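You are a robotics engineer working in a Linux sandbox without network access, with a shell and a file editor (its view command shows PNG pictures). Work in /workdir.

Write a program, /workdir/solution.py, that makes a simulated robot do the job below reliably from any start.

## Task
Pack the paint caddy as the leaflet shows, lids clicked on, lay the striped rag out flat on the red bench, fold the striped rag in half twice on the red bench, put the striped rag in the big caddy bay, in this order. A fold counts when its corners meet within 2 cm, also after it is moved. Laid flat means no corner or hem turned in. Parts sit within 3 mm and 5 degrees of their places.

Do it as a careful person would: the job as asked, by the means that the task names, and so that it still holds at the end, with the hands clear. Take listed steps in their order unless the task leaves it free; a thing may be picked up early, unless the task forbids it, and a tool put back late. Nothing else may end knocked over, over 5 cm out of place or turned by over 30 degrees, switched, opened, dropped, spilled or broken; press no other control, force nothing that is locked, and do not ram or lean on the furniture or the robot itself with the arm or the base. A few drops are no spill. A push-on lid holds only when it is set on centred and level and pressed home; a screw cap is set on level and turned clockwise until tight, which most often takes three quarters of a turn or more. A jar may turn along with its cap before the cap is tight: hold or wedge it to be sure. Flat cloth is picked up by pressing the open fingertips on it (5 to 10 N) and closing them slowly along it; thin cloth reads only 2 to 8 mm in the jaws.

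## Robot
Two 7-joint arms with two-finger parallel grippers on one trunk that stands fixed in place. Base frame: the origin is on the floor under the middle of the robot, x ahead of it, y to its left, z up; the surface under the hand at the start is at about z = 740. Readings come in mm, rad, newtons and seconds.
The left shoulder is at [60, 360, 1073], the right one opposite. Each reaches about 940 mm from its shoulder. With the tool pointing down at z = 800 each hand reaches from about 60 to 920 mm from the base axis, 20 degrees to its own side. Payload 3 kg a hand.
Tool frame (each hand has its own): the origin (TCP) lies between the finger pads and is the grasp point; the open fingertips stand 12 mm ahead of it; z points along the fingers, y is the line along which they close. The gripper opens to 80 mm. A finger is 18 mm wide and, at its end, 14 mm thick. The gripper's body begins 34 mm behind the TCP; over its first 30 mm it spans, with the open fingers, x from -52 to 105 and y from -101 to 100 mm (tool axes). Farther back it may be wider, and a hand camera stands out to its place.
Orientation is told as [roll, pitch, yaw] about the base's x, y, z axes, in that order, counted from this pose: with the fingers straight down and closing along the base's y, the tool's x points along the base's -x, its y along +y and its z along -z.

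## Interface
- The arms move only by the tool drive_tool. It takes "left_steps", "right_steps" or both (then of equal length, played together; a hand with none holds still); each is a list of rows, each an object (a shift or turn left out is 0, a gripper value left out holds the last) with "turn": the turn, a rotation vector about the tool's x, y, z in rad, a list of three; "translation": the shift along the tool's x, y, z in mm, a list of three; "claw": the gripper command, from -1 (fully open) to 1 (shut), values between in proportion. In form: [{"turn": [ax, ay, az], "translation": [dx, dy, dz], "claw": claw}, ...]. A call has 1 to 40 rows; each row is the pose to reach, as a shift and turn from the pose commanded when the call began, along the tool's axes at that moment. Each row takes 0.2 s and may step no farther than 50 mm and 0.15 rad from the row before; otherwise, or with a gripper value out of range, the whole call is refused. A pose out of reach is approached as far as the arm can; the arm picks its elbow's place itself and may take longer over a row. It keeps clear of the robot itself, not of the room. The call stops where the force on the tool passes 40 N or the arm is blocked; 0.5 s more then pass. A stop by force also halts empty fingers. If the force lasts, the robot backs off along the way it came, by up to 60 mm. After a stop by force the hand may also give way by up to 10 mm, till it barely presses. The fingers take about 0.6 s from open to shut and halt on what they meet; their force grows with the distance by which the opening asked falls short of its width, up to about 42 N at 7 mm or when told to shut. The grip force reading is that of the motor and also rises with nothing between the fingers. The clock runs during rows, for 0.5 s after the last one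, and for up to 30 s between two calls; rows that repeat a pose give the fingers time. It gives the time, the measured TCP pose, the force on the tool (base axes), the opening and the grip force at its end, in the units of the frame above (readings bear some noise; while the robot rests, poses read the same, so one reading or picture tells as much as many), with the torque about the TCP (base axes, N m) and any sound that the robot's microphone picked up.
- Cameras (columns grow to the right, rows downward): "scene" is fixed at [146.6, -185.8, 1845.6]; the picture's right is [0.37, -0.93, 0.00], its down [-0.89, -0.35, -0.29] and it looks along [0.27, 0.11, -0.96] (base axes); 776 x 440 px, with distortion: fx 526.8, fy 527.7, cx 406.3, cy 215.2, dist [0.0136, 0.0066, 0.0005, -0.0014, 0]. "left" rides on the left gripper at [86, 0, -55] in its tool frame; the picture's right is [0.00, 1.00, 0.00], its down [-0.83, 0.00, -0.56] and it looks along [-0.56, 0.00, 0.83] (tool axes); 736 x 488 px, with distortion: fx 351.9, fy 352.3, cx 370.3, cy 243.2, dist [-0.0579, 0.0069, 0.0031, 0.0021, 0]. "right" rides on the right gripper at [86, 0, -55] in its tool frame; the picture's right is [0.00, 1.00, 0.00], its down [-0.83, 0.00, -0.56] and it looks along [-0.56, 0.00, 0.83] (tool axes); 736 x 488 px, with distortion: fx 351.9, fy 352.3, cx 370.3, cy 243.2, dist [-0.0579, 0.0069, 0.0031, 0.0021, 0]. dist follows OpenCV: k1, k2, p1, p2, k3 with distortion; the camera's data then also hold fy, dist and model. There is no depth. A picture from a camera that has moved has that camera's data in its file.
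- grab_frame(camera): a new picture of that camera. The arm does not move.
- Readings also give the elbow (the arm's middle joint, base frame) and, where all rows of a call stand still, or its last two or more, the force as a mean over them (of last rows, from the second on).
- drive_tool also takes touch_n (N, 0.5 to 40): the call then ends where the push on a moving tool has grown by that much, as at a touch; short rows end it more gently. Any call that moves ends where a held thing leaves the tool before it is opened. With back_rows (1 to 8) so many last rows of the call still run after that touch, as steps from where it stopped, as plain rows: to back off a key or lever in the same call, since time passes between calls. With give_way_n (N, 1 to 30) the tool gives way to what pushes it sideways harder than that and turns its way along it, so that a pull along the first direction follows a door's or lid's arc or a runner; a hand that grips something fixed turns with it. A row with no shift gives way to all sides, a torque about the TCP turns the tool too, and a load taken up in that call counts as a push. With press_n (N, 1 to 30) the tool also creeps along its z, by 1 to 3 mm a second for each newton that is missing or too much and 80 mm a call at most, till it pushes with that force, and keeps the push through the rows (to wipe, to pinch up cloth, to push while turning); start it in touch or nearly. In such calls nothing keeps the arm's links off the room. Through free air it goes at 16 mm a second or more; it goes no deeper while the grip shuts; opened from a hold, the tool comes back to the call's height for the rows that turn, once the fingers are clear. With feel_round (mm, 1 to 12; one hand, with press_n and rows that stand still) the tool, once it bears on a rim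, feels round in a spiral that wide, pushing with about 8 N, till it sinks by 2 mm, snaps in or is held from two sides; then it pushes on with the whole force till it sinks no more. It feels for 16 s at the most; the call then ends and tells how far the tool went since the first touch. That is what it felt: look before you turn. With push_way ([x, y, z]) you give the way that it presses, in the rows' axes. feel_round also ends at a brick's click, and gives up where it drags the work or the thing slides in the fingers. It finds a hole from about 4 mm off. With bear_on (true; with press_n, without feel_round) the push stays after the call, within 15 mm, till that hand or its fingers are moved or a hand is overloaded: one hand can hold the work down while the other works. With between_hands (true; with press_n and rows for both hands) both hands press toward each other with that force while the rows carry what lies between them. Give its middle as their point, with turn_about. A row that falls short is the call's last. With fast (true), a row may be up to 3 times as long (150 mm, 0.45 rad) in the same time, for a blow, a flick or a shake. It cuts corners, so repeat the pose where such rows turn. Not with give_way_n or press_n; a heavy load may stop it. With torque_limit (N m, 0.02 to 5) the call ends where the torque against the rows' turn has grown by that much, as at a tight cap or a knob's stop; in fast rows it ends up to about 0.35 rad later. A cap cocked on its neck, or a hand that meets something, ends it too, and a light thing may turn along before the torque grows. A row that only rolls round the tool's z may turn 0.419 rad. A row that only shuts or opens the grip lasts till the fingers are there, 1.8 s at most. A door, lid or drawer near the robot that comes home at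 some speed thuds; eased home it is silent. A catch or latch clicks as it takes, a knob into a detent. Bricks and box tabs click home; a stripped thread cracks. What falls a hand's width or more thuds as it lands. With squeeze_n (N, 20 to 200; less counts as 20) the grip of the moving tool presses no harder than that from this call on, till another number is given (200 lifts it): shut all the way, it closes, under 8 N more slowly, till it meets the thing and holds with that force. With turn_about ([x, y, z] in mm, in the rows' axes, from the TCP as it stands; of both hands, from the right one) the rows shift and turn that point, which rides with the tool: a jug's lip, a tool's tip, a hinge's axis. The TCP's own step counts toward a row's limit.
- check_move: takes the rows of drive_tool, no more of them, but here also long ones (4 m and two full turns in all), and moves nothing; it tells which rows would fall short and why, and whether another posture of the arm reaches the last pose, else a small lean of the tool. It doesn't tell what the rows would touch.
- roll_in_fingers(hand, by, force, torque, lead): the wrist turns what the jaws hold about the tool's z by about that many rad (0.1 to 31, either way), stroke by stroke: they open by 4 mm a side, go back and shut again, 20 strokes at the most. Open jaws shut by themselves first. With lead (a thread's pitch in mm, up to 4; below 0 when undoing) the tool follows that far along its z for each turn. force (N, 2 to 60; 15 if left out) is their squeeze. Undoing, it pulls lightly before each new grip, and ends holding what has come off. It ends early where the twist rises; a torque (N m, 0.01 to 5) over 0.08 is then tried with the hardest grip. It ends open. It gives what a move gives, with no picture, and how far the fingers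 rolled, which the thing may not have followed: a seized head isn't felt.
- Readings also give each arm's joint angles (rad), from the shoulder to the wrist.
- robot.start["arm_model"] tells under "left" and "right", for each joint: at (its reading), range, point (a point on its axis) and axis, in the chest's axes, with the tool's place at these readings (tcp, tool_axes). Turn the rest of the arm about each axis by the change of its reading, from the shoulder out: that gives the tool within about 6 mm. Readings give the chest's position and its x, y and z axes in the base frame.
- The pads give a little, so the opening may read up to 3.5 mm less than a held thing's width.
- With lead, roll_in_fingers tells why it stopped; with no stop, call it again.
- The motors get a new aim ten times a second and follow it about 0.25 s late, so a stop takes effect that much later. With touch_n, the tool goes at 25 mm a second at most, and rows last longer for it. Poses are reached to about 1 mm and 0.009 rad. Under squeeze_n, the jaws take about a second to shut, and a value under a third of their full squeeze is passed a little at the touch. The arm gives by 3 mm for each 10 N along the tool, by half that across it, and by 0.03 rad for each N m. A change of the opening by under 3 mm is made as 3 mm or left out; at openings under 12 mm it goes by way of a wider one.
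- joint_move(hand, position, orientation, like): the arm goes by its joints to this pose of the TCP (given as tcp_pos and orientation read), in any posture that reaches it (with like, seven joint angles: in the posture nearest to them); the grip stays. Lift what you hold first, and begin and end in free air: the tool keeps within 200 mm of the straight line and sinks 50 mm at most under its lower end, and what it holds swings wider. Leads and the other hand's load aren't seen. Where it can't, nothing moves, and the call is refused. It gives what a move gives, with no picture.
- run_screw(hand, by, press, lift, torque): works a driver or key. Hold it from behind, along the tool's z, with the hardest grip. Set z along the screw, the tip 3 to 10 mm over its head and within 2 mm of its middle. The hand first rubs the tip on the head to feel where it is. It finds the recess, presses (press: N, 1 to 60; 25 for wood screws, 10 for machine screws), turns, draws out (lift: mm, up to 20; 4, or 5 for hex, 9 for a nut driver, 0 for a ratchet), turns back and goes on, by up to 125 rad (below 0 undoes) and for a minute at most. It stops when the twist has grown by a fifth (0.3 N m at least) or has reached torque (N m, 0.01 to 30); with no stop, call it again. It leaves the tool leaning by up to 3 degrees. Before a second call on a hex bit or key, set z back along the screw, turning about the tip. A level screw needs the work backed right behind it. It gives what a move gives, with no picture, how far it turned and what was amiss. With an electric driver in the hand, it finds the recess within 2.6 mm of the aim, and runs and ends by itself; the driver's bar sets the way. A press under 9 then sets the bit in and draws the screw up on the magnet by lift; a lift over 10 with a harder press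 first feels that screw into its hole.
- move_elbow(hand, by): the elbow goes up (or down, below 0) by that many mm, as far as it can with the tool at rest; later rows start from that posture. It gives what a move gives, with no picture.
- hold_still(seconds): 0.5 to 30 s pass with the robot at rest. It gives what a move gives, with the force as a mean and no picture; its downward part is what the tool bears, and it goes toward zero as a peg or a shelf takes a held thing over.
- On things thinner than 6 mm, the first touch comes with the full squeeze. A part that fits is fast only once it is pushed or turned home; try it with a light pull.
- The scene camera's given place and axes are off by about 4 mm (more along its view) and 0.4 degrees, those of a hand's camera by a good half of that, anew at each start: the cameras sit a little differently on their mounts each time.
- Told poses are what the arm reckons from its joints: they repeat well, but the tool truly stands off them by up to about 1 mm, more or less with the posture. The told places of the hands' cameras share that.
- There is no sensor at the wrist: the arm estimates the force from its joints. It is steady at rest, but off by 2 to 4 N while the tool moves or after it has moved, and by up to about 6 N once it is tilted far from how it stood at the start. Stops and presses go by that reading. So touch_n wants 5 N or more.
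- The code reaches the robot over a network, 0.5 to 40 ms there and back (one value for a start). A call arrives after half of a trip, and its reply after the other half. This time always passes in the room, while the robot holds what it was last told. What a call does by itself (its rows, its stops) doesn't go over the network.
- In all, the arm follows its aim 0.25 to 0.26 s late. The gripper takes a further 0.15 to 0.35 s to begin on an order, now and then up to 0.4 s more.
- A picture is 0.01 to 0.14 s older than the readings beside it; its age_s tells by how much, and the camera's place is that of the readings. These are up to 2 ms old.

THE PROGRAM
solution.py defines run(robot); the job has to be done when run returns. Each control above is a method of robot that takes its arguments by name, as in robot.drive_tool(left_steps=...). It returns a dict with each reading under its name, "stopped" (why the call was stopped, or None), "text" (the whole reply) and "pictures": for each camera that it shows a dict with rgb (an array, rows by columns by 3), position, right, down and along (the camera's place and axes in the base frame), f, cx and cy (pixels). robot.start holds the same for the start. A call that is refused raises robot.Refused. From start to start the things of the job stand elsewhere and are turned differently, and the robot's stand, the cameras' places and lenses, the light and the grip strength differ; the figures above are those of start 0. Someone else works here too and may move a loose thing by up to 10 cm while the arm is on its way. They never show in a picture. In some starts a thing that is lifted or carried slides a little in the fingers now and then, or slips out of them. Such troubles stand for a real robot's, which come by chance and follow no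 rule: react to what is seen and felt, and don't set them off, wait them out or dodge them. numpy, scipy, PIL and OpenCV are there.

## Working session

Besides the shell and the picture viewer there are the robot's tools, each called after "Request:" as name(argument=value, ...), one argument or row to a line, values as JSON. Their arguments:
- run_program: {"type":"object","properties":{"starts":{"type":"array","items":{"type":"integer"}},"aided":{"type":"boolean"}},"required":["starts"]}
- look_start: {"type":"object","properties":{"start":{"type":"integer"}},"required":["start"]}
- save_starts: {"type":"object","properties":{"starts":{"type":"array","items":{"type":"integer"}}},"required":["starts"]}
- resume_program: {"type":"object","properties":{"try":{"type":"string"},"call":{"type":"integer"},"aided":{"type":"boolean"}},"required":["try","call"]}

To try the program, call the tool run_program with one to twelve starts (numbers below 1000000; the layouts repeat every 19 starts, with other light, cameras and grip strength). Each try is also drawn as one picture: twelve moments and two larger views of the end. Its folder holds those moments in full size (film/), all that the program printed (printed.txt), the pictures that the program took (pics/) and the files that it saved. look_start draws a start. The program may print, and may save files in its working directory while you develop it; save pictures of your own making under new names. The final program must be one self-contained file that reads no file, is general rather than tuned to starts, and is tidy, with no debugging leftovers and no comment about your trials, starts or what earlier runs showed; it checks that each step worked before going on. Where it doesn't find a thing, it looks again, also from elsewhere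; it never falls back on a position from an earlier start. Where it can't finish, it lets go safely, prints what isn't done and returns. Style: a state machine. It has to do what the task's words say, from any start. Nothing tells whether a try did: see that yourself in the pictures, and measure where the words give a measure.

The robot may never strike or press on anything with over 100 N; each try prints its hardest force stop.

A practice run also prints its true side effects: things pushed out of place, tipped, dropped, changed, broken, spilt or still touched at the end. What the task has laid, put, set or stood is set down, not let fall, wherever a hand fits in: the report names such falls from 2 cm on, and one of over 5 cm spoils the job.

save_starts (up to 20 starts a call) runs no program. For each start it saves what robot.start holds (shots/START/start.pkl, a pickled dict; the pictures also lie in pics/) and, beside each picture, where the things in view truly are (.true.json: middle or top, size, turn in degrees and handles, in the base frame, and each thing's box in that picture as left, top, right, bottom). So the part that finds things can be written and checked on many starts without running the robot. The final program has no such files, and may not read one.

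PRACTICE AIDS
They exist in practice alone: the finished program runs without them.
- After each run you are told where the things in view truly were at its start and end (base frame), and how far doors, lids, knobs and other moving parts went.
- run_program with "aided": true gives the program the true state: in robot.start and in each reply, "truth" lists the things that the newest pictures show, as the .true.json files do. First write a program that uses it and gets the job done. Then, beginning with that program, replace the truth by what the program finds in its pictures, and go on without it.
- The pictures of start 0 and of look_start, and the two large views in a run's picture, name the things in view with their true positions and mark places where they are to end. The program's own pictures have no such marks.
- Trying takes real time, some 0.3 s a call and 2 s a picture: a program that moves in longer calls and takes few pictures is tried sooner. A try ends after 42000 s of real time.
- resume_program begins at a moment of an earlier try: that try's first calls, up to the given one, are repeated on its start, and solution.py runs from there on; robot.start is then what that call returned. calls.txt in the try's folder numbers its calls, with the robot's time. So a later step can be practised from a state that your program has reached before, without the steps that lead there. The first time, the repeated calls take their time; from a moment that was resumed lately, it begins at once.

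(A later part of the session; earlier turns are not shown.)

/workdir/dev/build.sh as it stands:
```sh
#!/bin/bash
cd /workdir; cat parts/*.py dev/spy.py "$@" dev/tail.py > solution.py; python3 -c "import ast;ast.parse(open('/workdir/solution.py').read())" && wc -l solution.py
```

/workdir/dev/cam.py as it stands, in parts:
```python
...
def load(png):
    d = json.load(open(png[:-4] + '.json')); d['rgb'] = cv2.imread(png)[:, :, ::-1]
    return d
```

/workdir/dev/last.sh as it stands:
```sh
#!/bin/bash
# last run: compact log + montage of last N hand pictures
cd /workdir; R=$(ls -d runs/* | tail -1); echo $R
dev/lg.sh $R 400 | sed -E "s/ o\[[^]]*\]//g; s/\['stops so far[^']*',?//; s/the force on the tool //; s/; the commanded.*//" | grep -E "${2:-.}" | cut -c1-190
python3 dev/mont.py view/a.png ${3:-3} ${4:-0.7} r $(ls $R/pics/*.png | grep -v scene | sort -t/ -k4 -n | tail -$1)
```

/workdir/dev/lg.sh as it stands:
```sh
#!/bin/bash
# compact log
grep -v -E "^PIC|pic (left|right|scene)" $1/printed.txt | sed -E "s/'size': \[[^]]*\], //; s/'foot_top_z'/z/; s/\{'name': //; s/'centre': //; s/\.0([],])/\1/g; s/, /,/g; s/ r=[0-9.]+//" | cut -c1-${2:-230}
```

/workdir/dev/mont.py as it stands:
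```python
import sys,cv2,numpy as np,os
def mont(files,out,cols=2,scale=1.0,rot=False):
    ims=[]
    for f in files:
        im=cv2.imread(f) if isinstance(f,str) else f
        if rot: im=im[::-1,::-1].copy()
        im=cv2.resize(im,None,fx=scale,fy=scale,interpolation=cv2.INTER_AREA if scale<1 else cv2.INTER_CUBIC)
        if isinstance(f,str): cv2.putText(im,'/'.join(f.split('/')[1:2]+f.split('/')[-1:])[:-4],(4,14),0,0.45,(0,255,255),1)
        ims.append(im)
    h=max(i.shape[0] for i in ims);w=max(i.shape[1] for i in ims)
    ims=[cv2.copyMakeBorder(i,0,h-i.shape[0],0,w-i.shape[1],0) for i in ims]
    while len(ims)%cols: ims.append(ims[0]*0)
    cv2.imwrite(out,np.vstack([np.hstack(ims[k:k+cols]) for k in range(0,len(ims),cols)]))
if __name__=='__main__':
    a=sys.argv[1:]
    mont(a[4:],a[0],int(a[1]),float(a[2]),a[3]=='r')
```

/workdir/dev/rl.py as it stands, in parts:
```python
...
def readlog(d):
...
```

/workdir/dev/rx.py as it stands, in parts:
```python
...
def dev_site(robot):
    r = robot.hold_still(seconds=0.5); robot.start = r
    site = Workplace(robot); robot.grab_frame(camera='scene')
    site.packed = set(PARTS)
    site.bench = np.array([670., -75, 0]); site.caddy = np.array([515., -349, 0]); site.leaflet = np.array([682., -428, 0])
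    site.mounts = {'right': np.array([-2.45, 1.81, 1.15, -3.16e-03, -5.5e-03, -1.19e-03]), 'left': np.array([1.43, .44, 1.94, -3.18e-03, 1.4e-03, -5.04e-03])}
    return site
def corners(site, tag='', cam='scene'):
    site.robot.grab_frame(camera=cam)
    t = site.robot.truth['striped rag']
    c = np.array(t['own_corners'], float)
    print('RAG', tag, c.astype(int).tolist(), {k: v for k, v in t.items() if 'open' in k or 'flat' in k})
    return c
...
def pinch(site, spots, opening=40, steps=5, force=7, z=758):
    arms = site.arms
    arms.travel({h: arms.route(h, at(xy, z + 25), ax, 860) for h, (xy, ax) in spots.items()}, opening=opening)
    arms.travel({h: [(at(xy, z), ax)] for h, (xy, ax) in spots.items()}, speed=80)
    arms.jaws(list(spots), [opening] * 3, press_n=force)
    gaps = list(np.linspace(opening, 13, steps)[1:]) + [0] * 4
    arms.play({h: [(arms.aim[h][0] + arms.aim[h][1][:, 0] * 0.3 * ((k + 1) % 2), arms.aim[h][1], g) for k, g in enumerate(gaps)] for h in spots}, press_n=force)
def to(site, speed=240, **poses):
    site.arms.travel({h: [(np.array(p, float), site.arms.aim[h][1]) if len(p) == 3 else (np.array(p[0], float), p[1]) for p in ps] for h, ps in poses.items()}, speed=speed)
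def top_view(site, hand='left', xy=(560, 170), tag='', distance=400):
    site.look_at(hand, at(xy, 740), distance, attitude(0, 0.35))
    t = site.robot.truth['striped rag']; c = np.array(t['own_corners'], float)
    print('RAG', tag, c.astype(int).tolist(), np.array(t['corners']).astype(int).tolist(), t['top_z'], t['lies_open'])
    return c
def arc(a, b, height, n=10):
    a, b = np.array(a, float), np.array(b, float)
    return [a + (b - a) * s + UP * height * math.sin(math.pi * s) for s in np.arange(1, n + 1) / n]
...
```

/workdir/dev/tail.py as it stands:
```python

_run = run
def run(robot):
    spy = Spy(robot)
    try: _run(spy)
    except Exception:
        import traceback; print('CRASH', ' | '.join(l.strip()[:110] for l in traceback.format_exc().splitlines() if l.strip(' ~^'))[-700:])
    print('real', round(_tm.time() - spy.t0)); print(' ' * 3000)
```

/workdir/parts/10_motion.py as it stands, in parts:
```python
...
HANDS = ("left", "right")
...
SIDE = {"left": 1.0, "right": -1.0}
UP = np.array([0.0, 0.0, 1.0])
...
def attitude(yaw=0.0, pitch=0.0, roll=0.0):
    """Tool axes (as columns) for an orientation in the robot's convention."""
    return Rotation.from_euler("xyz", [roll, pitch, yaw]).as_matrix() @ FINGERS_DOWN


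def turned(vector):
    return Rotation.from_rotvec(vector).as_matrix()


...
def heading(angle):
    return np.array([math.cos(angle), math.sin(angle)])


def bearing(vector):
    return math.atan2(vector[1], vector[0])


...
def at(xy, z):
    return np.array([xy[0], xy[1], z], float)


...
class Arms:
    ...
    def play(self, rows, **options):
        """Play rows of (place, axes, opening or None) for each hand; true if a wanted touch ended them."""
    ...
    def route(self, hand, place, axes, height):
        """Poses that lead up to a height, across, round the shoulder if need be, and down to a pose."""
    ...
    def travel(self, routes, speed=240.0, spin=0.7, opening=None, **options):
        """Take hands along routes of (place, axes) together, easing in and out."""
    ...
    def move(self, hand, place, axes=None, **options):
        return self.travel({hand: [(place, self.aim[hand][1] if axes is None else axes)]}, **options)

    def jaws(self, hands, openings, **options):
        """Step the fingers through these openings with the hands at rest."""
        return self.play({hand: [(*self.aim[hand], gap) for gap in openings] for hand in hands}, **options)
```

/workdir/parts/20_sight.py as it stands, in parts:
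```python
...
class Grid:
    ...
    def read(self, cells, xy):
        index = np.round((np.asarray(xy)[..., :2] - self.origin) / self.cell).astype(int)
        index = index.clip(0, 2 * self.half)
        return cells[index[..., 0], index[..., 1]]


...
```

```bash
cd /workdir
cat >> dev/rx.py <<'E'
def tandem(mid, line, gap, lean, roll=0.0):
    R = turned(at(heading(line), 0) * roll)
    return {h: (np.array(mid, float) + at(SIDE[h] * heading(line) * gap / 2, 0), R @ attitude(line - math.pi / 2 - SIDE[h] * math.pi / 2, -lean)) for h in HANDS}
def both(site, poses, speed=120, **o):
    site.arms.travel({h: [p[h] for p in poses] for h in HANDS}, speed=speed, **o)
E
cat > dev/e4.py <<'E'
def run(robot):
    site = dev_site(robot); arms = site.arms
    c = corners(site, 'flat', 'left')
    mid = c[:, :2].mean(0); line = bearing(c[0] + c[3] - c[1] - c[2])
    both(site, [tandem(at(mid, 860), math.pi / 2, 330, 0.25), tandem(at(mid, 860), math.pi / 4, 260, 0.25), tandem(at(mid, 860), line, 190, 0.25)], 240)
    pinch(site, {h: (p[:2], a) for h, (p, a) in tandem(at(mid, 0), line, 190, 0.25).items()}, z=760)
    corners(site, 'pinched', 'right')
    both(site, [tandem(at(mid, 970), line, 190, 0.25)] + [tandem(at(mid + s * (np.array([720, 12]) - mid), 970), line + s * (math.pi / 2 - line), 190, 0.25) for s in np.arange(1, 7) / 6], 150)
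    corners(site, 'hung', 'right')
    both(site, [tandem((x, 12, z), math.pi / 2, 190, 0.25) for x, z in ((650, 935), (470, 785), (445, 765))])
    corners(site, 'laid', 'right')
    arms.jaws(HANDS, [40])
    to(site, **{h: [arms.aim[h][0] + UP * 100] for h in HANDS})
    c = top_view(site, 'left', (550, 12), 'folded', 330)
    far = [k for k in range(4) if c[k][1] > 0]; near = [k for k in range(4) if c[k][1] < 0]
    a, b = c[near, :2].mean(0), c[far, :2].mean(0)
    line = bearing(b - a) - math.pi / 2
    u, v = heading(line), heading(line + math.pi / 2)
    mid = a - 110 * u + 20 * v
    both(site, [tandem(at(mid + (0, 100), 900), math.pi / 2, 330, 0.25), tandem(at(mid + (0, 50), 880), math.pi / 4, 220, 0.3), tandem(at(mid, 860), line, 130, 0.3)], 240)
    pinch(site, {h: (p[:2], a) for h, (p, a) in tandem(at(mid, 0), line, 130, 0.3).items()}, z=762, opening=46)
    c = corners(site, 'pinched', 'left')
    start = (arms.aim['left'][0] + arms.aim['right'][0]) / 2
    goal = at(c[far, :2].mean(0) - 110 * u - 32 * v, 778)
    path = [tandem(q, line, 130, 0.3, -0.4 * min(1, k / 8)) for k, q in enumerate(arc(start, goal, 95))]
    both(site, path[:5])
    corners(site, 'mid', 'left')
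    both(site, path[5:])
    corners(site, 'over', 'left')
    arms.jaws(HANDS, [36])
    corners(site, 'open', 'left')
    to(site, speed=60, **{h: [arms.aim[h][0] + (0, 30, 12), arms.aim[h][0] + (0, 45, 60)] for h in HANDS})
    both(site, [tandem((540, 200, 900), math.pi / 4, 260, 0.25), tandem((540, 200, 900), math.pi / 2, 360, 0.25)], 240)
    c = top_view(site, 'right', (540, 60), 'twice', 260)
    box = np.array(robot.truth['striped rag']['corners'])
    q = box[np.argsort(box[:, 1])[:2], :2].mean(0) + (0, 20)
    B = attitude(0)
    pinch(site, {'right': (q, B)}, opening=56, steps=7, force=8, z=762)
    corners(site, 'pinched', 'right')
    p = arms.aim['right'][0]
    to(site, speed=100, right=[(515, -90, 785), (515, -165, 835)], left=[((450, 200, 930), attitude(-1.4, -0.7))])
    corners(site, 'before', 'left')
    to(site, speed=70, right=[(515, -245, 830)])
    corners(site, 'over', 'left'); corners(site, 'over', 'right')
    to(site, speed=70, right=[(515, -290, 795), (515, -328, 788)])
    corners(site, 'laid', 'right')
    arms.jaws(['right'], [40])
    to(site, speed=60, right=[arms.aim['right'][0] + (0, -12, 15), arms.aim['right'][0] + (0, -25, 50)])
    c = top_view(site, 'right', (520, -280), 'bay', 300)
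E
dev/build.sh dev/rx.py dev/e4.py
```

```text
1675 solution.py
```

Request:
resume_program(
  try="008_start9",
  call=285,
  aided=true,
)

```text
start 9: the program ran to its end; ended at 368 s after 4 calls; force stops 0; side effects: none; picture: runs/020_start9/film.png
truly, at the start (base frame, mm): green sample pot middle [479.0, 191.0, 771.0], turned -9.0 degrees; blue sample pot middle [604.0, 316.0, 771.0], turned -62.0 degrees; yellow sample pot middle [380.0, 408.0, 771.0], turned -61.0 degrees; orange sample pot middle [456.0, 80.0, 771.0], turned 76.0 degrees; sash brush middle [486.0, -114.0, 748.0], turned -90.0 degrees; green pot lid middle [582.0, 219.0, 747.0], turned -164.0 degrees; blue pot lid middle [461.0, -21.0, 747.0], turned -41.0 degrees; yellow pot lid middle [524.0, 443.0, 747.0], turned -158.0 degrees; orange pot lid middle [459.0, 313.0, 747.0], turned 36.0 degrees; striped rag middle [631.0, 46.0, 756.0], its own corners [[511.0, 56.0, 741.0], [593.0, 109.0, 742.0], [786.0, 87.0, 741.0], [678.0, -31.0, 777.0]], 23% lying open; red bench top [670.0, -75.0, 740.0], turned -90.0 degrees; big caddy bay top [515.0, -281.0, 746.0], turned -90.0 degrees; leaflet middle [778.0, -428.0, 873.0], turned -91.0 degrees; paint caddy middle [515.0, -350.0, 758.0], turned -90.0 degrees
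truly, at the end (base frame, mm): green sample pot middle [412.0, -423.0, 777.0], turned -10.0 degrees; blue sample pot middle [480.0, -423.0, 777.0], turned -61.0 degrees; yellow sample pot middle [550.0, -425.0, 777.0], turned -59.0 degrees; orange sample pot middle [618.0, -425.0, 777.0], turned 77.0 degrees; sash brush middle [515.0, -487.0, 768.0], turned -90.0 degrees; green pot lid middle [412.0, -423.0, 806.0], turned 173.0 degrees; blue pot lid middle [480.0, -423.0, 806.0], turned -40.0 degrees; yellow pot lid middle [550.0, -425.0, 806.0], turned -158.0 degrees; orange pot lid middle [618.0, -425.0, 806.0], turned 36.0 degrees; striped rag middle [615.0, 113.0, 741.0], its own corners [[757.0, -99.0, 741.0], [472.0, -90.0, 754.0], [477.0, 335.0, 741.0], [760.0, 319.0, 742.0]], 97% lying open; red bench top [670.0, -75.0, 740.0], turned -90.0 degrees; big caddy bay top [515.0, -280.0, 746.0], turned -90.0 degrees; paint caddy middle [515.0, -349.0, 758.0], turned -90.0 degrees; leaflet middle [778.0, -428.0, 873.0], turned -91.0 degrees
```

```bash
cd /workdir; dev/last.sh 16 'RAG|CRASH|real|press' 4 0.55
```

```text
runs/020_start9
RAG flat [[757,-99,741],[472,-90,754],[477,335,741],[760,319,742]] {'lies_open': 0.97}
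CRASH Traceback (most recent call last): | File "solution.py",line 1672,in run | try: _run(spy) | File "solution.py",line 1623,in run | both(site,[tandem(at(mid,860),math.pi / 2,330,0.25),ta
real 17
```

View /workdir/view/a.png

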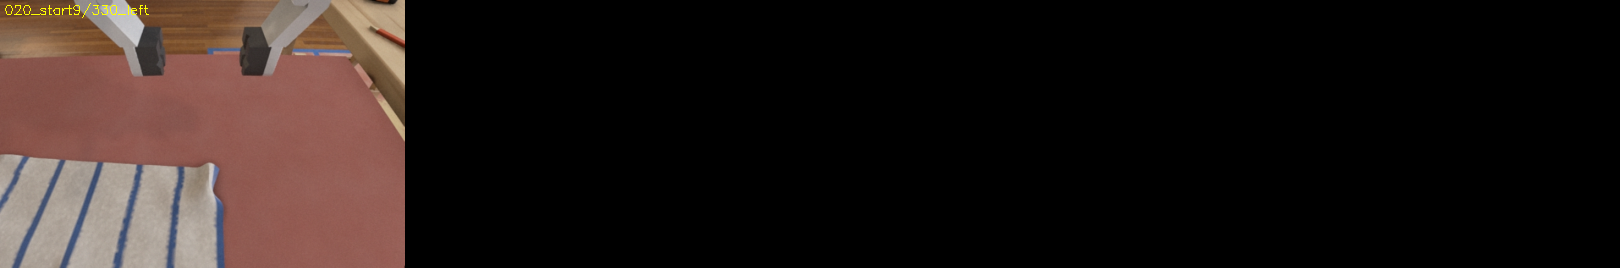

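```bash
cd /workdir; grep -E "#[134] " runs/020_start9/printed.txt | cut -c1-900; python3 - <<'E'
import sys; sys.path.insert(0,'dev')
from rl import *
L=readlog('runs/020_start9')
for l in (L[0],L[-1]): print({k:v for k,v in l.items() if 'joint' in k or 'elbow' in k})
import pickle
s=pickle.load(open('shots/9/start.pkl','rb'))
print(s['arm_model'])
E
```

```text
  #1 t=363.9 r=1.9 L0 [740.0, 311.0, 899.9] o[0.002, 0.0, 1.572] F[1.6, 0.0, -2.8] w40.1 R0 [450.2, -250.8, 1050.5] o[0.002, 0.003, 0.552] F[-0.8, 0.5, -1.0] w39.8 {'seconds': 0.5} 
  #3 pic left
  #4 t=367.6 r=12.7 L36 [696.5, 299.4, 886.4] o[0.11, -0.068, 2.655] F[2.7, 0.8, -1.0] w40.1 R36 [563.4, -113.6, 921.5] o[0.033, -0.167, 1.241] F[-3.0, -0.6, -0.3] w39.8  ['left hand out of reach, approached as far as the arm can: row 10 (row 10: joint 7 at its end (1 is at the shoulder); short by 7.0 mm and 0.175 rad)']
{'left_joint angles': [0.431, 0.642, -0.422, 1.656, 0.316, 0.913, 1.459], 'left_elbow': [300.9, 286.0, 1281.0], 'right_joint angles': [0.129, -0.412, 0.138, 2.55, 0.066, 1.005, -0.332], 'right_elbow': [7.1, -355.0, 1395.0]}
{'left_joint angles': [1.077, 1.55, -1.618, 1.663, 1.538, 1.745, 2.072], 'left_elbow': [282.0, 121.0, 1084.0], 'right_joint angles': [-0.487, 0.351, 0.915, 2.239, -0.223, 0.607, -0.679], 'right_elbow': [227.9, -375.1, 1352.1], "left joints allow a turn about the tool's z of": [5.76, 0.0], "right joints allow a turn about the tool's z of": [2.967, -3.491]}
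{'left': {'at': [0.25744, -0.14085, 0.09634, 2.41903, 0.0185, 0.86324, 0.33964], 'range': [[-2.86234, 2.86234], [-1.72788, 1.72788], [-2.86234, 2.86234], [0.10472, 3.03687], [-2.86234, 2.86234], [-0.57596, 3.12414], [-3.64774, 2.07694]], 'point': [[60.0, 360.0, 0.0], [60.0, 360.0, 0.0], [17.1, 371.3, 312.9], [93.7, 342.9, 324.4], [418.7, 226.0, 137.3], [418.7, 226.0, 137.3], [501.5, 196.5, 30.3]], 'axis': [[0.0, 0.0, -1.0], [0.2546, 0.967, 0.0], [0.1358, -0.0357, -0.9901], [0.3455, 0.9383, 0.0135], [-0.7159, 0.2542, 0.6503], [0.3342, 0.9425, -0.0005], [0.0006, 0.0004, 1.0]], 'slides': [False, False, False, False, False, False, False], 'tcp': [501.5, 196.5, -69.7], 'tool_axes': [[-1.0, 0.0011, 0.0006], [0.0011, 1.0, -0.0004], [-0.0006, -0.0004, -1.0]]}, 'right': {'at': [0.22829, 0.11624, 0.08238, 1.96751, -0.011, 1.05784, 0.31625], 'range': [[-2.86234, 2.86234], [-1.72788, 1.72788], [-2.86234, 2.86234], [0.10472, 3.03687], [-2.86234, 2.86234], [-0.57596, 3.12414], [-3.64774, 2.07694]], 'point': [[60.0, -360.0, 0.0], [60.0, -360.0, 0.0], [95.7, -351.7, 313.9], [173.7, -326.6, 304.3], [530.6, -211.0, 187.9], [530.6, -211.0, 187.9], [614.3, -183.7, 81.0]], 'axis': [[0.0, 0.0, 1.0], [-0.2263, 0.974, 0.0], [0.1129, 0.0262, 0.9933], [-0.3053, 0.9522, 0.0096], [0.8285, 0.2705, -0.4903], [-0.3104, 0.9506, 0.0], [0.0004, 0.0002, -1.0]], 'slides': [False, False, False, False, False, False, False], 'tcp': [614.3, -183.7, -19.0], 'tool_axes': [[-1.0, 0.0007, -0.0004], [0.0007, 1.0, 0.0002], [0.0004, 0.0002, -1.0]]}}
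```

```bash
cd /workdir; python3 - <<'E'
s=open('dev/e4.py').read()
s=s.replace("    both(site, [tandem(at(mid, 860), math.pi / 2, 330, 0.25), tandem(at(mid, 860), math.pi / 4","    arms.travel({h: arms.route(h, *p, 860) for h, p in tandem(at(mid, 860), math.pi / 2, 400, 0.25).items()})\n    both(site, [tandem(at(mid, 860), math.pi / 4")
open('dev/e4.py','w').write(s)
E
dev/build.sh dev/rx.py dev/e4.py
```

```text
1676 solution.py
```

Request:
resume_program(
  try="008_start9",
  call=285,
  aided=true,
)

```text
start 9: the program ran to its end; ended at 460 s after 50 calls; force stops 0; side effects: none; picture: runs/021_start9/film.png
truly, at the start (base frame, mm): green sample pot middle [479.0, 191.0, 771.0], turned -9.0 degrees; blue sample pot middle [604.0, 316.0, 771.0], turned -62.0 degrees; yellow sample pot middle [380.0, 408.0, 771.0], turned -61.0 degrees; orange sample pot middle [456.0, 80.0, 771.0], turned 76.0 degrees; sash brush middle [486.0, -114.0, 748.0], turned -90.0 degrees; green pot lid middle [582.0, 219.0, 747.0], turned -164.0 degrees; blue pot lid middle [461.0, -21.0, 747.0], turned -41.0 degrees; yellow pot lid middle [524.0, 443.0, 747.0], turned -158.0 degrees; orange pot lid middle [459.0, 313.0, 747.0], turned 36.0 degrees; striped rag middle [631.0, 46.0, 756.0], its own corners [[511.0, 56.0, 741.0], [593.0, 109.0, 742.0], [786.0, 87.0, 741.0], [678.0, -31.0, 777.0]], 23% lying open; red bench top [670.0, -75.0, 740.0], turned -90.0 degrees; big caddy bay top [515.0, -281.0, 746.0], turned -90.0 degrees; leaflet middle [778.0, -428.0, 873.0], turned -91.0 degrees; paint caddy middle [515.0, -350.0, 758.0], turned -90.0 degrees
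truly, at the end (base frame, mm): green sample pot middle [412.0, -423.0, 777.0], turned -10.0 degrees; blue sample pot middle [480.0, -423.0, 777.0], turned -61.0 degrees; yellow sample pot middle [550.0, -425.0, 777.0], turned -59.0 degrees; orange sample pot middle [618.0, -425.0, 777.0], turned 77.0 degrees; sash brush middle [515.0, -487.0, 768.0], turned -90.0 degrees; green pot lid middle [412.0, -423.0, 806.0], turned 173.0 degrees; blue pot lid middle [480.0, -423.0, 806.0], turned -40.0 degrees; yellow pot lid middle [550.0, -425.0, 806.0], turned -158.0 degrees; orange pot lid middle [618.0, -425.0, 806.0], turned 36.0 degrees; striped rag middle [521.0, -281.0, 751.0], its own corners [[625.0, -202.0, 751.0], [624.0, -221.0, 752.0], [611.0, -237.0, 759.0], [627.0, -202.0, 749.0]], 27% lying open; red bench top [670.0, -75.0, 740.0], turned -90.0 degrees; big caddy bay top [515.0, -280.0, 746.0], turned -90.0 degrees; paint caddy middle [515.0, -349.0, 758.0], turned -90.0 degrees; leaflet middle [778.0, -428.0, 873.0], turned -91.0 degrees
```

```bash
cd /workdir; dev/last.sh 16 'RAG|CRASH|real|press|reach' 4 0.55
```

```text
runs/021_start9
RAG flat [[757,-99,741],[472,-90,754],[477,335,741],[760,319,742]] {'lies_open': 0.97}
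  #8 t=376.1 L3 [710.2,112.2,755.4] F[1.9,1.9,5.6] w40.1 R3 [523.8,120.5,755.6] F[-2.4,0.4,4.4] w39.8 {'press_n': 7} 
  #9 t=383.4 L8 [710.6,111.5,755.5] F[3.5,1.8,5.8] w2.0 R8 [524.2,120.2,755.6] F[-2.4,0.8,6.6] w2.4 {'press_n': 7} 
RAG pinched [[757,-85,741],[473,-72,753],[477,318,741],[765,301,743]] {'lies_open': 0.89}
RAG hung [[711,157,755],[747,-110,755],[723,-137,750],[714,147,751]] {'lies_open': 0.05}
RAG laid [[639,163,741],[642,-119,757],[644,-136,747],[640,156,742]] {'lies_open': 0.5}
RAG folded [[639,163,741],[642,-119,757],[644,-136,747],[640,156,742]] [[427,156,743],[435,-137,753],[644,-136,747],[639,163,741]] 757.0 0.51
  #22 t=407.1 L3 [595.5,-107.2,756.1] F[2.4,3.1,5.5] w46.2 R3 [468.7,-109.5,756.5] F[-2.9,0.8,5.3] w45.6 {'press_n': 7} 
  #23 t=415.2 L8 [595.1,-108,756.1] F[-0.9,2.5,7.9] w4.1 R8 [469.3,-109,756.9] F[-1.9,2.2,6.6] w3.7 {'press_n': 7} 
RAG pinched [[637,147,742],[636,-129,761],[612,-141,748],[640,141,743]] {'lies_open': 0.47}
RAG mid [[637,145,742],[638,-14,861],[623,-27,849],[640,138,743]] {'lies_open': 0.3}
RAG over [[638,145,742],[640,99,777],[625,83,769],[641,138,743]] {'lies_open': 0.25}
RAG open [[638,145,742],[642,126,770],[630,120,772],[641,138,743]] {'lies_open': 0.26}
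RAG twice [[638,146,741],[643,144,746],[637,130,757],[641,139,741]] [[423,15,754],[637,-9,743],[643,144,746],[429,150,741]] 773.0 0.26
  #37 t=434.5 R3 [530.4,22.6,755.4] F[-2.8,-1,9.1] w55.8 {'press_n': 8} 
  #38 t=443.0 R10 [530.4,22.4,756.3] F[-1.3,-3,8.4] w7.8 {'press_n': 8} 
RAG pinched [[638,135,741],[643,133,746],[632,119,755],[641,128,741]] {'lies_open': 0.24}
RAG before [[626,-78,742],[625,-94,746],[612,-107,747],[629,-84,741]] {'lies_open': 0.2}
RAG over [[625,-136,741],[624,-152,750],[610,-154,775],[627,-141,741]] {'lies_open': 0.22}
RAG over [[625,-135,741],[624,-152,750],[610,-154,775],[627,-141,741]] {'lies_open': 0.22}
RAG laid [[626,-203,751],[624,-221,752],[611,-237,759],[627,-203,749]] {'lies_open': 0.25}
RAG bay [[625,-202,751],[624,-221,752],[611,-237,759],[627,-202,749]] [[410,-347,760],[616,-363,754],[627,-202,749],[413,-197,747]] 782.0 0.27
real 1098
```

View /workdir/view/a.png

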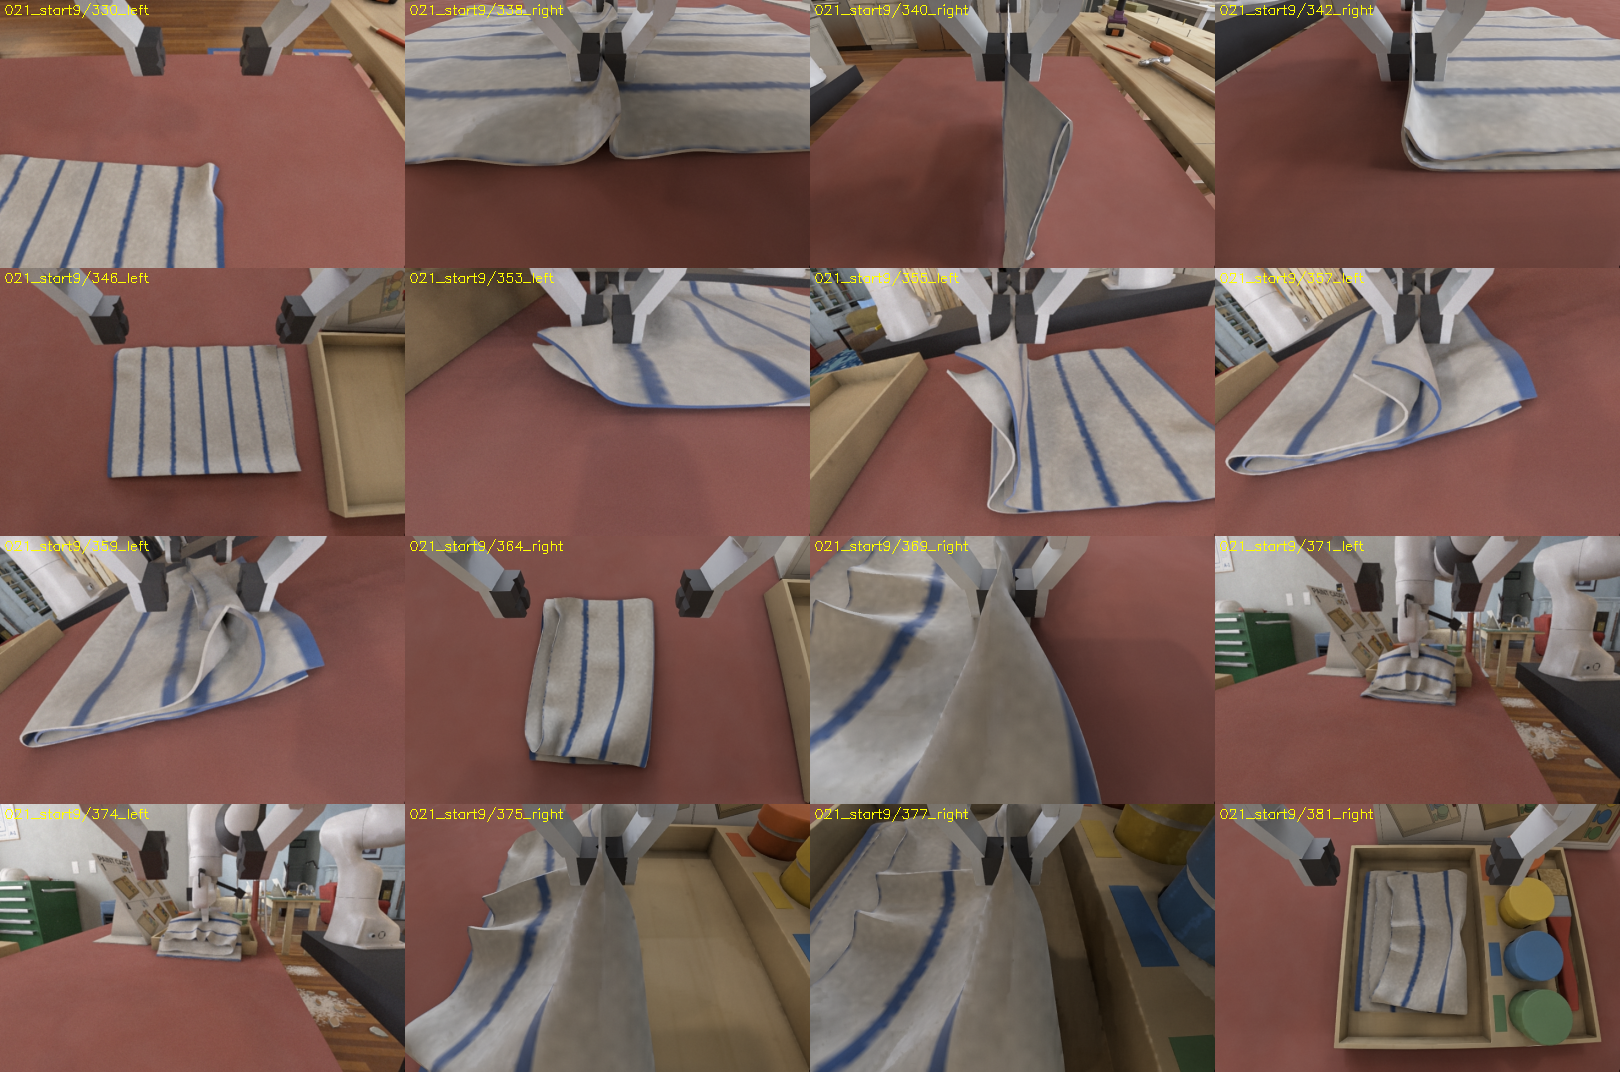

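```bash
cd /workdir; cp dev/e4.py dev/e4_021.py
grep -B1 "RAG twice" runs/021_start9/printed.txt | cut -c1-40
cat > dev/e4.py <<'E'
def run(robot):
    site = dev_site(robot); arms = site.arms
    c = corners(site, 'twice', 'right')
    box = np.array(robot.truth['striped rag']['corners'])
    inner = box[np.argsort(box[:, 1])[:2], :2].mean(0) + (0, 30)
    B = attitude(0); v = np.array([0, 1.0])
    arms.travel({'right': arms.route('right', at(inner - 22 * v, 790), B, 860)}, opening=44)
    arms.move('right', at(inner - 22 * v, 762), speed=80)
    arms.jaws(['right'], [44] * 3, press_n=8)
    z = arms.aim['right'][0][2]
    gaps = [38, 32, 26, 20, 14, 0, 0, 0, 0, 0]; lag = [44, 38, 32, 26, 20, 14, 9, 6, 5, 4]
    arms.play({'right': [(at(inner - w / 2 * v, z), B, g) for g, w in zip(gaps, lag)]}, press_n=8)
    corners(site, 'pinched', 'right')
    to(site, speed=70, right=[(525, 15, 762), (515, -60, 762)], left=[((450, 200, 930), attitude(-1.4, -0.7))])
    corners(site, 'dragged', 'right')
    T = attitude(0, 0, -0.45)
    to(site, speed=70, right=[((515, -110, 790), attitude(0, 0, -0.25))])
    corners(site, 'up30', 'right')
    to(site, speed=70, right=[((515, -165, 815), T)])
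    corners(site, 'before', 'right'); corners(site, 'before', 'left')
    to(site, speed=70, right=[(515, -235, 815)])
    corners(site, 'over', 'left'); corners(site, 'over', 'right')
    to(site, speed=70, right=[((515, -285, 790), attitude(0, 0, -0.25)), ((515, -325, 772), attitude(0, 0, -0.3))])
    corners(site, 'in', 'right')
    to(site, speed=40, right=[(515, -329, 765)])
    corners(site, 'laid', 'right')
    arms.jaws(['right'], [30])
    corners(site, 'open', 'right')
    to(site, speed=60, right=[arms.aim['right'][0] + (0, -6, 15), arms.aim['right'][0] + (0, -15, 50)])
    c = top_view(site, 'right', (520, -280), 'bay', 300)
E
dev/build.sh dev/rx.py dev/e4.py
```

```text
  #34 pic right
RAG twice [[638, 146, 741], [643, 144, 7
1656 solution.py
```

Request:
resume_program(
  try="021_start9",
  call=319,
  aided=true,
)

```text
start 9: the program ran to its end; ended at 463 s after 27 calls; force stops 0; side effects: none; picture: runs/022_start9/film.png
truly, at the start (base frame, mm): green sample pot middle [479.0, 191.0, 771.0], turned -9.0 degrees; blue sample pot middle [604.0, 316.0, 771.0], turned -62.0 degrees; yellow sample pot middle [380.0, 408.0, 771.0], turned -61.0 degrees; orange sample pot middle [456.0, 80.0, 771.0], turned 76.0 degrees; sash brush middle [486.0, -114.0, 748.0], turned -90.0 degrees; green pot lid middle [582.0, 219.0, 747.0], turned -164.0 degrees; blue pot lid middle [461.0, -21.0, 747.0], turned -41.0 degrees; yellow pot lid middle [524.0, 443.0, 747.0], turned -158.0 degrees; orange pot lid middle [459.0, 313.0, 747.0], turned 36.0 degrees; striped rag middle [631.0, 46.0, 756.0], its own corners [[511.0, 56.0, 741.0], [593.0, 109.0, 742.0], [786.0, 87.0, 741.0], [678.0, -31.0, 777.0]], 23% lying open; red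 bench top [670.0, -75.0, 740.0], turned -90.0 degrees; big caddy bay top [515.0, -281.0, 746.0], turned -90.0 degrees; leaflet middle [778.0, -428.0, 873.0], turned -91.0 degrees; paint caddy middle [515.0, -350.0, 758.0], turned -90.0 degrees
truly, at the end (base frame, mm): green sample pot middle [412.0, -423.0, 777.0], turned -10.0 degrees; blue sample pot middle [480.0, -423.0, 777.0], turned -61.0 degrees; yellow sample pot middle [550.0, -425.0, 777.0], turned -59.0 degrees; orange sample pot middle [618.0, -425.0, 777.0], turned 77.0 degrees; sash brush middle [515.0, -487.0, 768.0], turned -90.0 degrees; green pot lid middle [412.0, -423.0, 806.0], turned 173.0 degrees; blue pot lid middle [480.0, -423.0, 806.0], turned -40.0 degrees; yellow pot lid middle [550.0, -425.0, 806.0], turned -158.0 degrees; orange pot lid middle [618.0, -425.0, 806.0], turned 36.0 degrees; striped rag middle [518.0, -266.0, 751.0], its own corners [[614.0, -189.0, 751.0], [613.0, -189.0, 753.0], [611.0, -210.0, 762.0], [614.0, -189.0, 749.0]], 26% lying open; red bench top [670.0, -75.0, 740.0], turned -90.0 degrees; big caddy bay top [515.0, -280.0, 746.0], turned -90.0 degrees; paint caddy middle [515.0, -349.0, 758.0], turned -90.0 degrees; leaflet middle [778.0, -428.0, 873.0], turned -91.0 degrees
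```

```bash
cd /workdir; dev/last.sh 12 'RAG|CRASH|real|press|reach' 4 0.55
```

```text
runs/022_start9
RAG twice [[638,146,741],[643,144,746],[637,130,757],[641,139,741]] {'lies_open': 0.26}
  #6 t=435.7 R3 [529.1,10.7,755.8] F[-0.3,-1.2,4.4] w43.9 {'press_n': 8} 
  #7 t=438.2 R10 [531.6,30.4,755.9] F[-0.6,-3.4,8.5] w4.8 {'press_n': 8} 
RAG pinched [[640,147,741],[645,146,746],[639,132,756],[643,140,741]] {'lies_open': 0.24}
RAG dragged [[620,71,742],[624,69,746],[614,49,756],[624,64,741]] {'lies_open': 0.25}
RAG up30 [[612,15,741],[616,14,746],[607,-7,756],[616,9,741]] {'lies_open': 0.23}
RAG before [[610,-58,741],[613,-59,747],[606,-78,752],[614,-64,741]] {'lies_open': 0.2}
RAG before [[610,-58,741],[613,-59,747],[606,-78,752],[614,-64,741]] {'lies_open': 0.2}
RAG over [[613,-121,742],[616,-122,742],[608,-139,750],[616,-125,741]] {'lies_open': 0.21}
RAG over [[613,-121,742],[616,-122,742],[608,-139,750],[616,-125,741]] {'lies_open': 0.21}
RAG in [[611,-191,751],[612,-191,753],[605,-214,762],[611,-191,749]] {'lies_open': 0.24}
RAG laid [[611,-193,751],[612,-193,753],[605,-216,763],[611,-193,749]] {'lies_open': 0.25}
RAG open [[614,-189,751],[613,-189,753],[611,-207,761],[614,-189,749]] {'lies_open': 0.26}
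RAG bay [[614,-189,751],[613,-189,753],[611,-210,762],[614,-189,749]] [[402,-196,747],[411,-344,750],[623,-338,761],[614,-189,749]] 771.0 0.26
real 408
```

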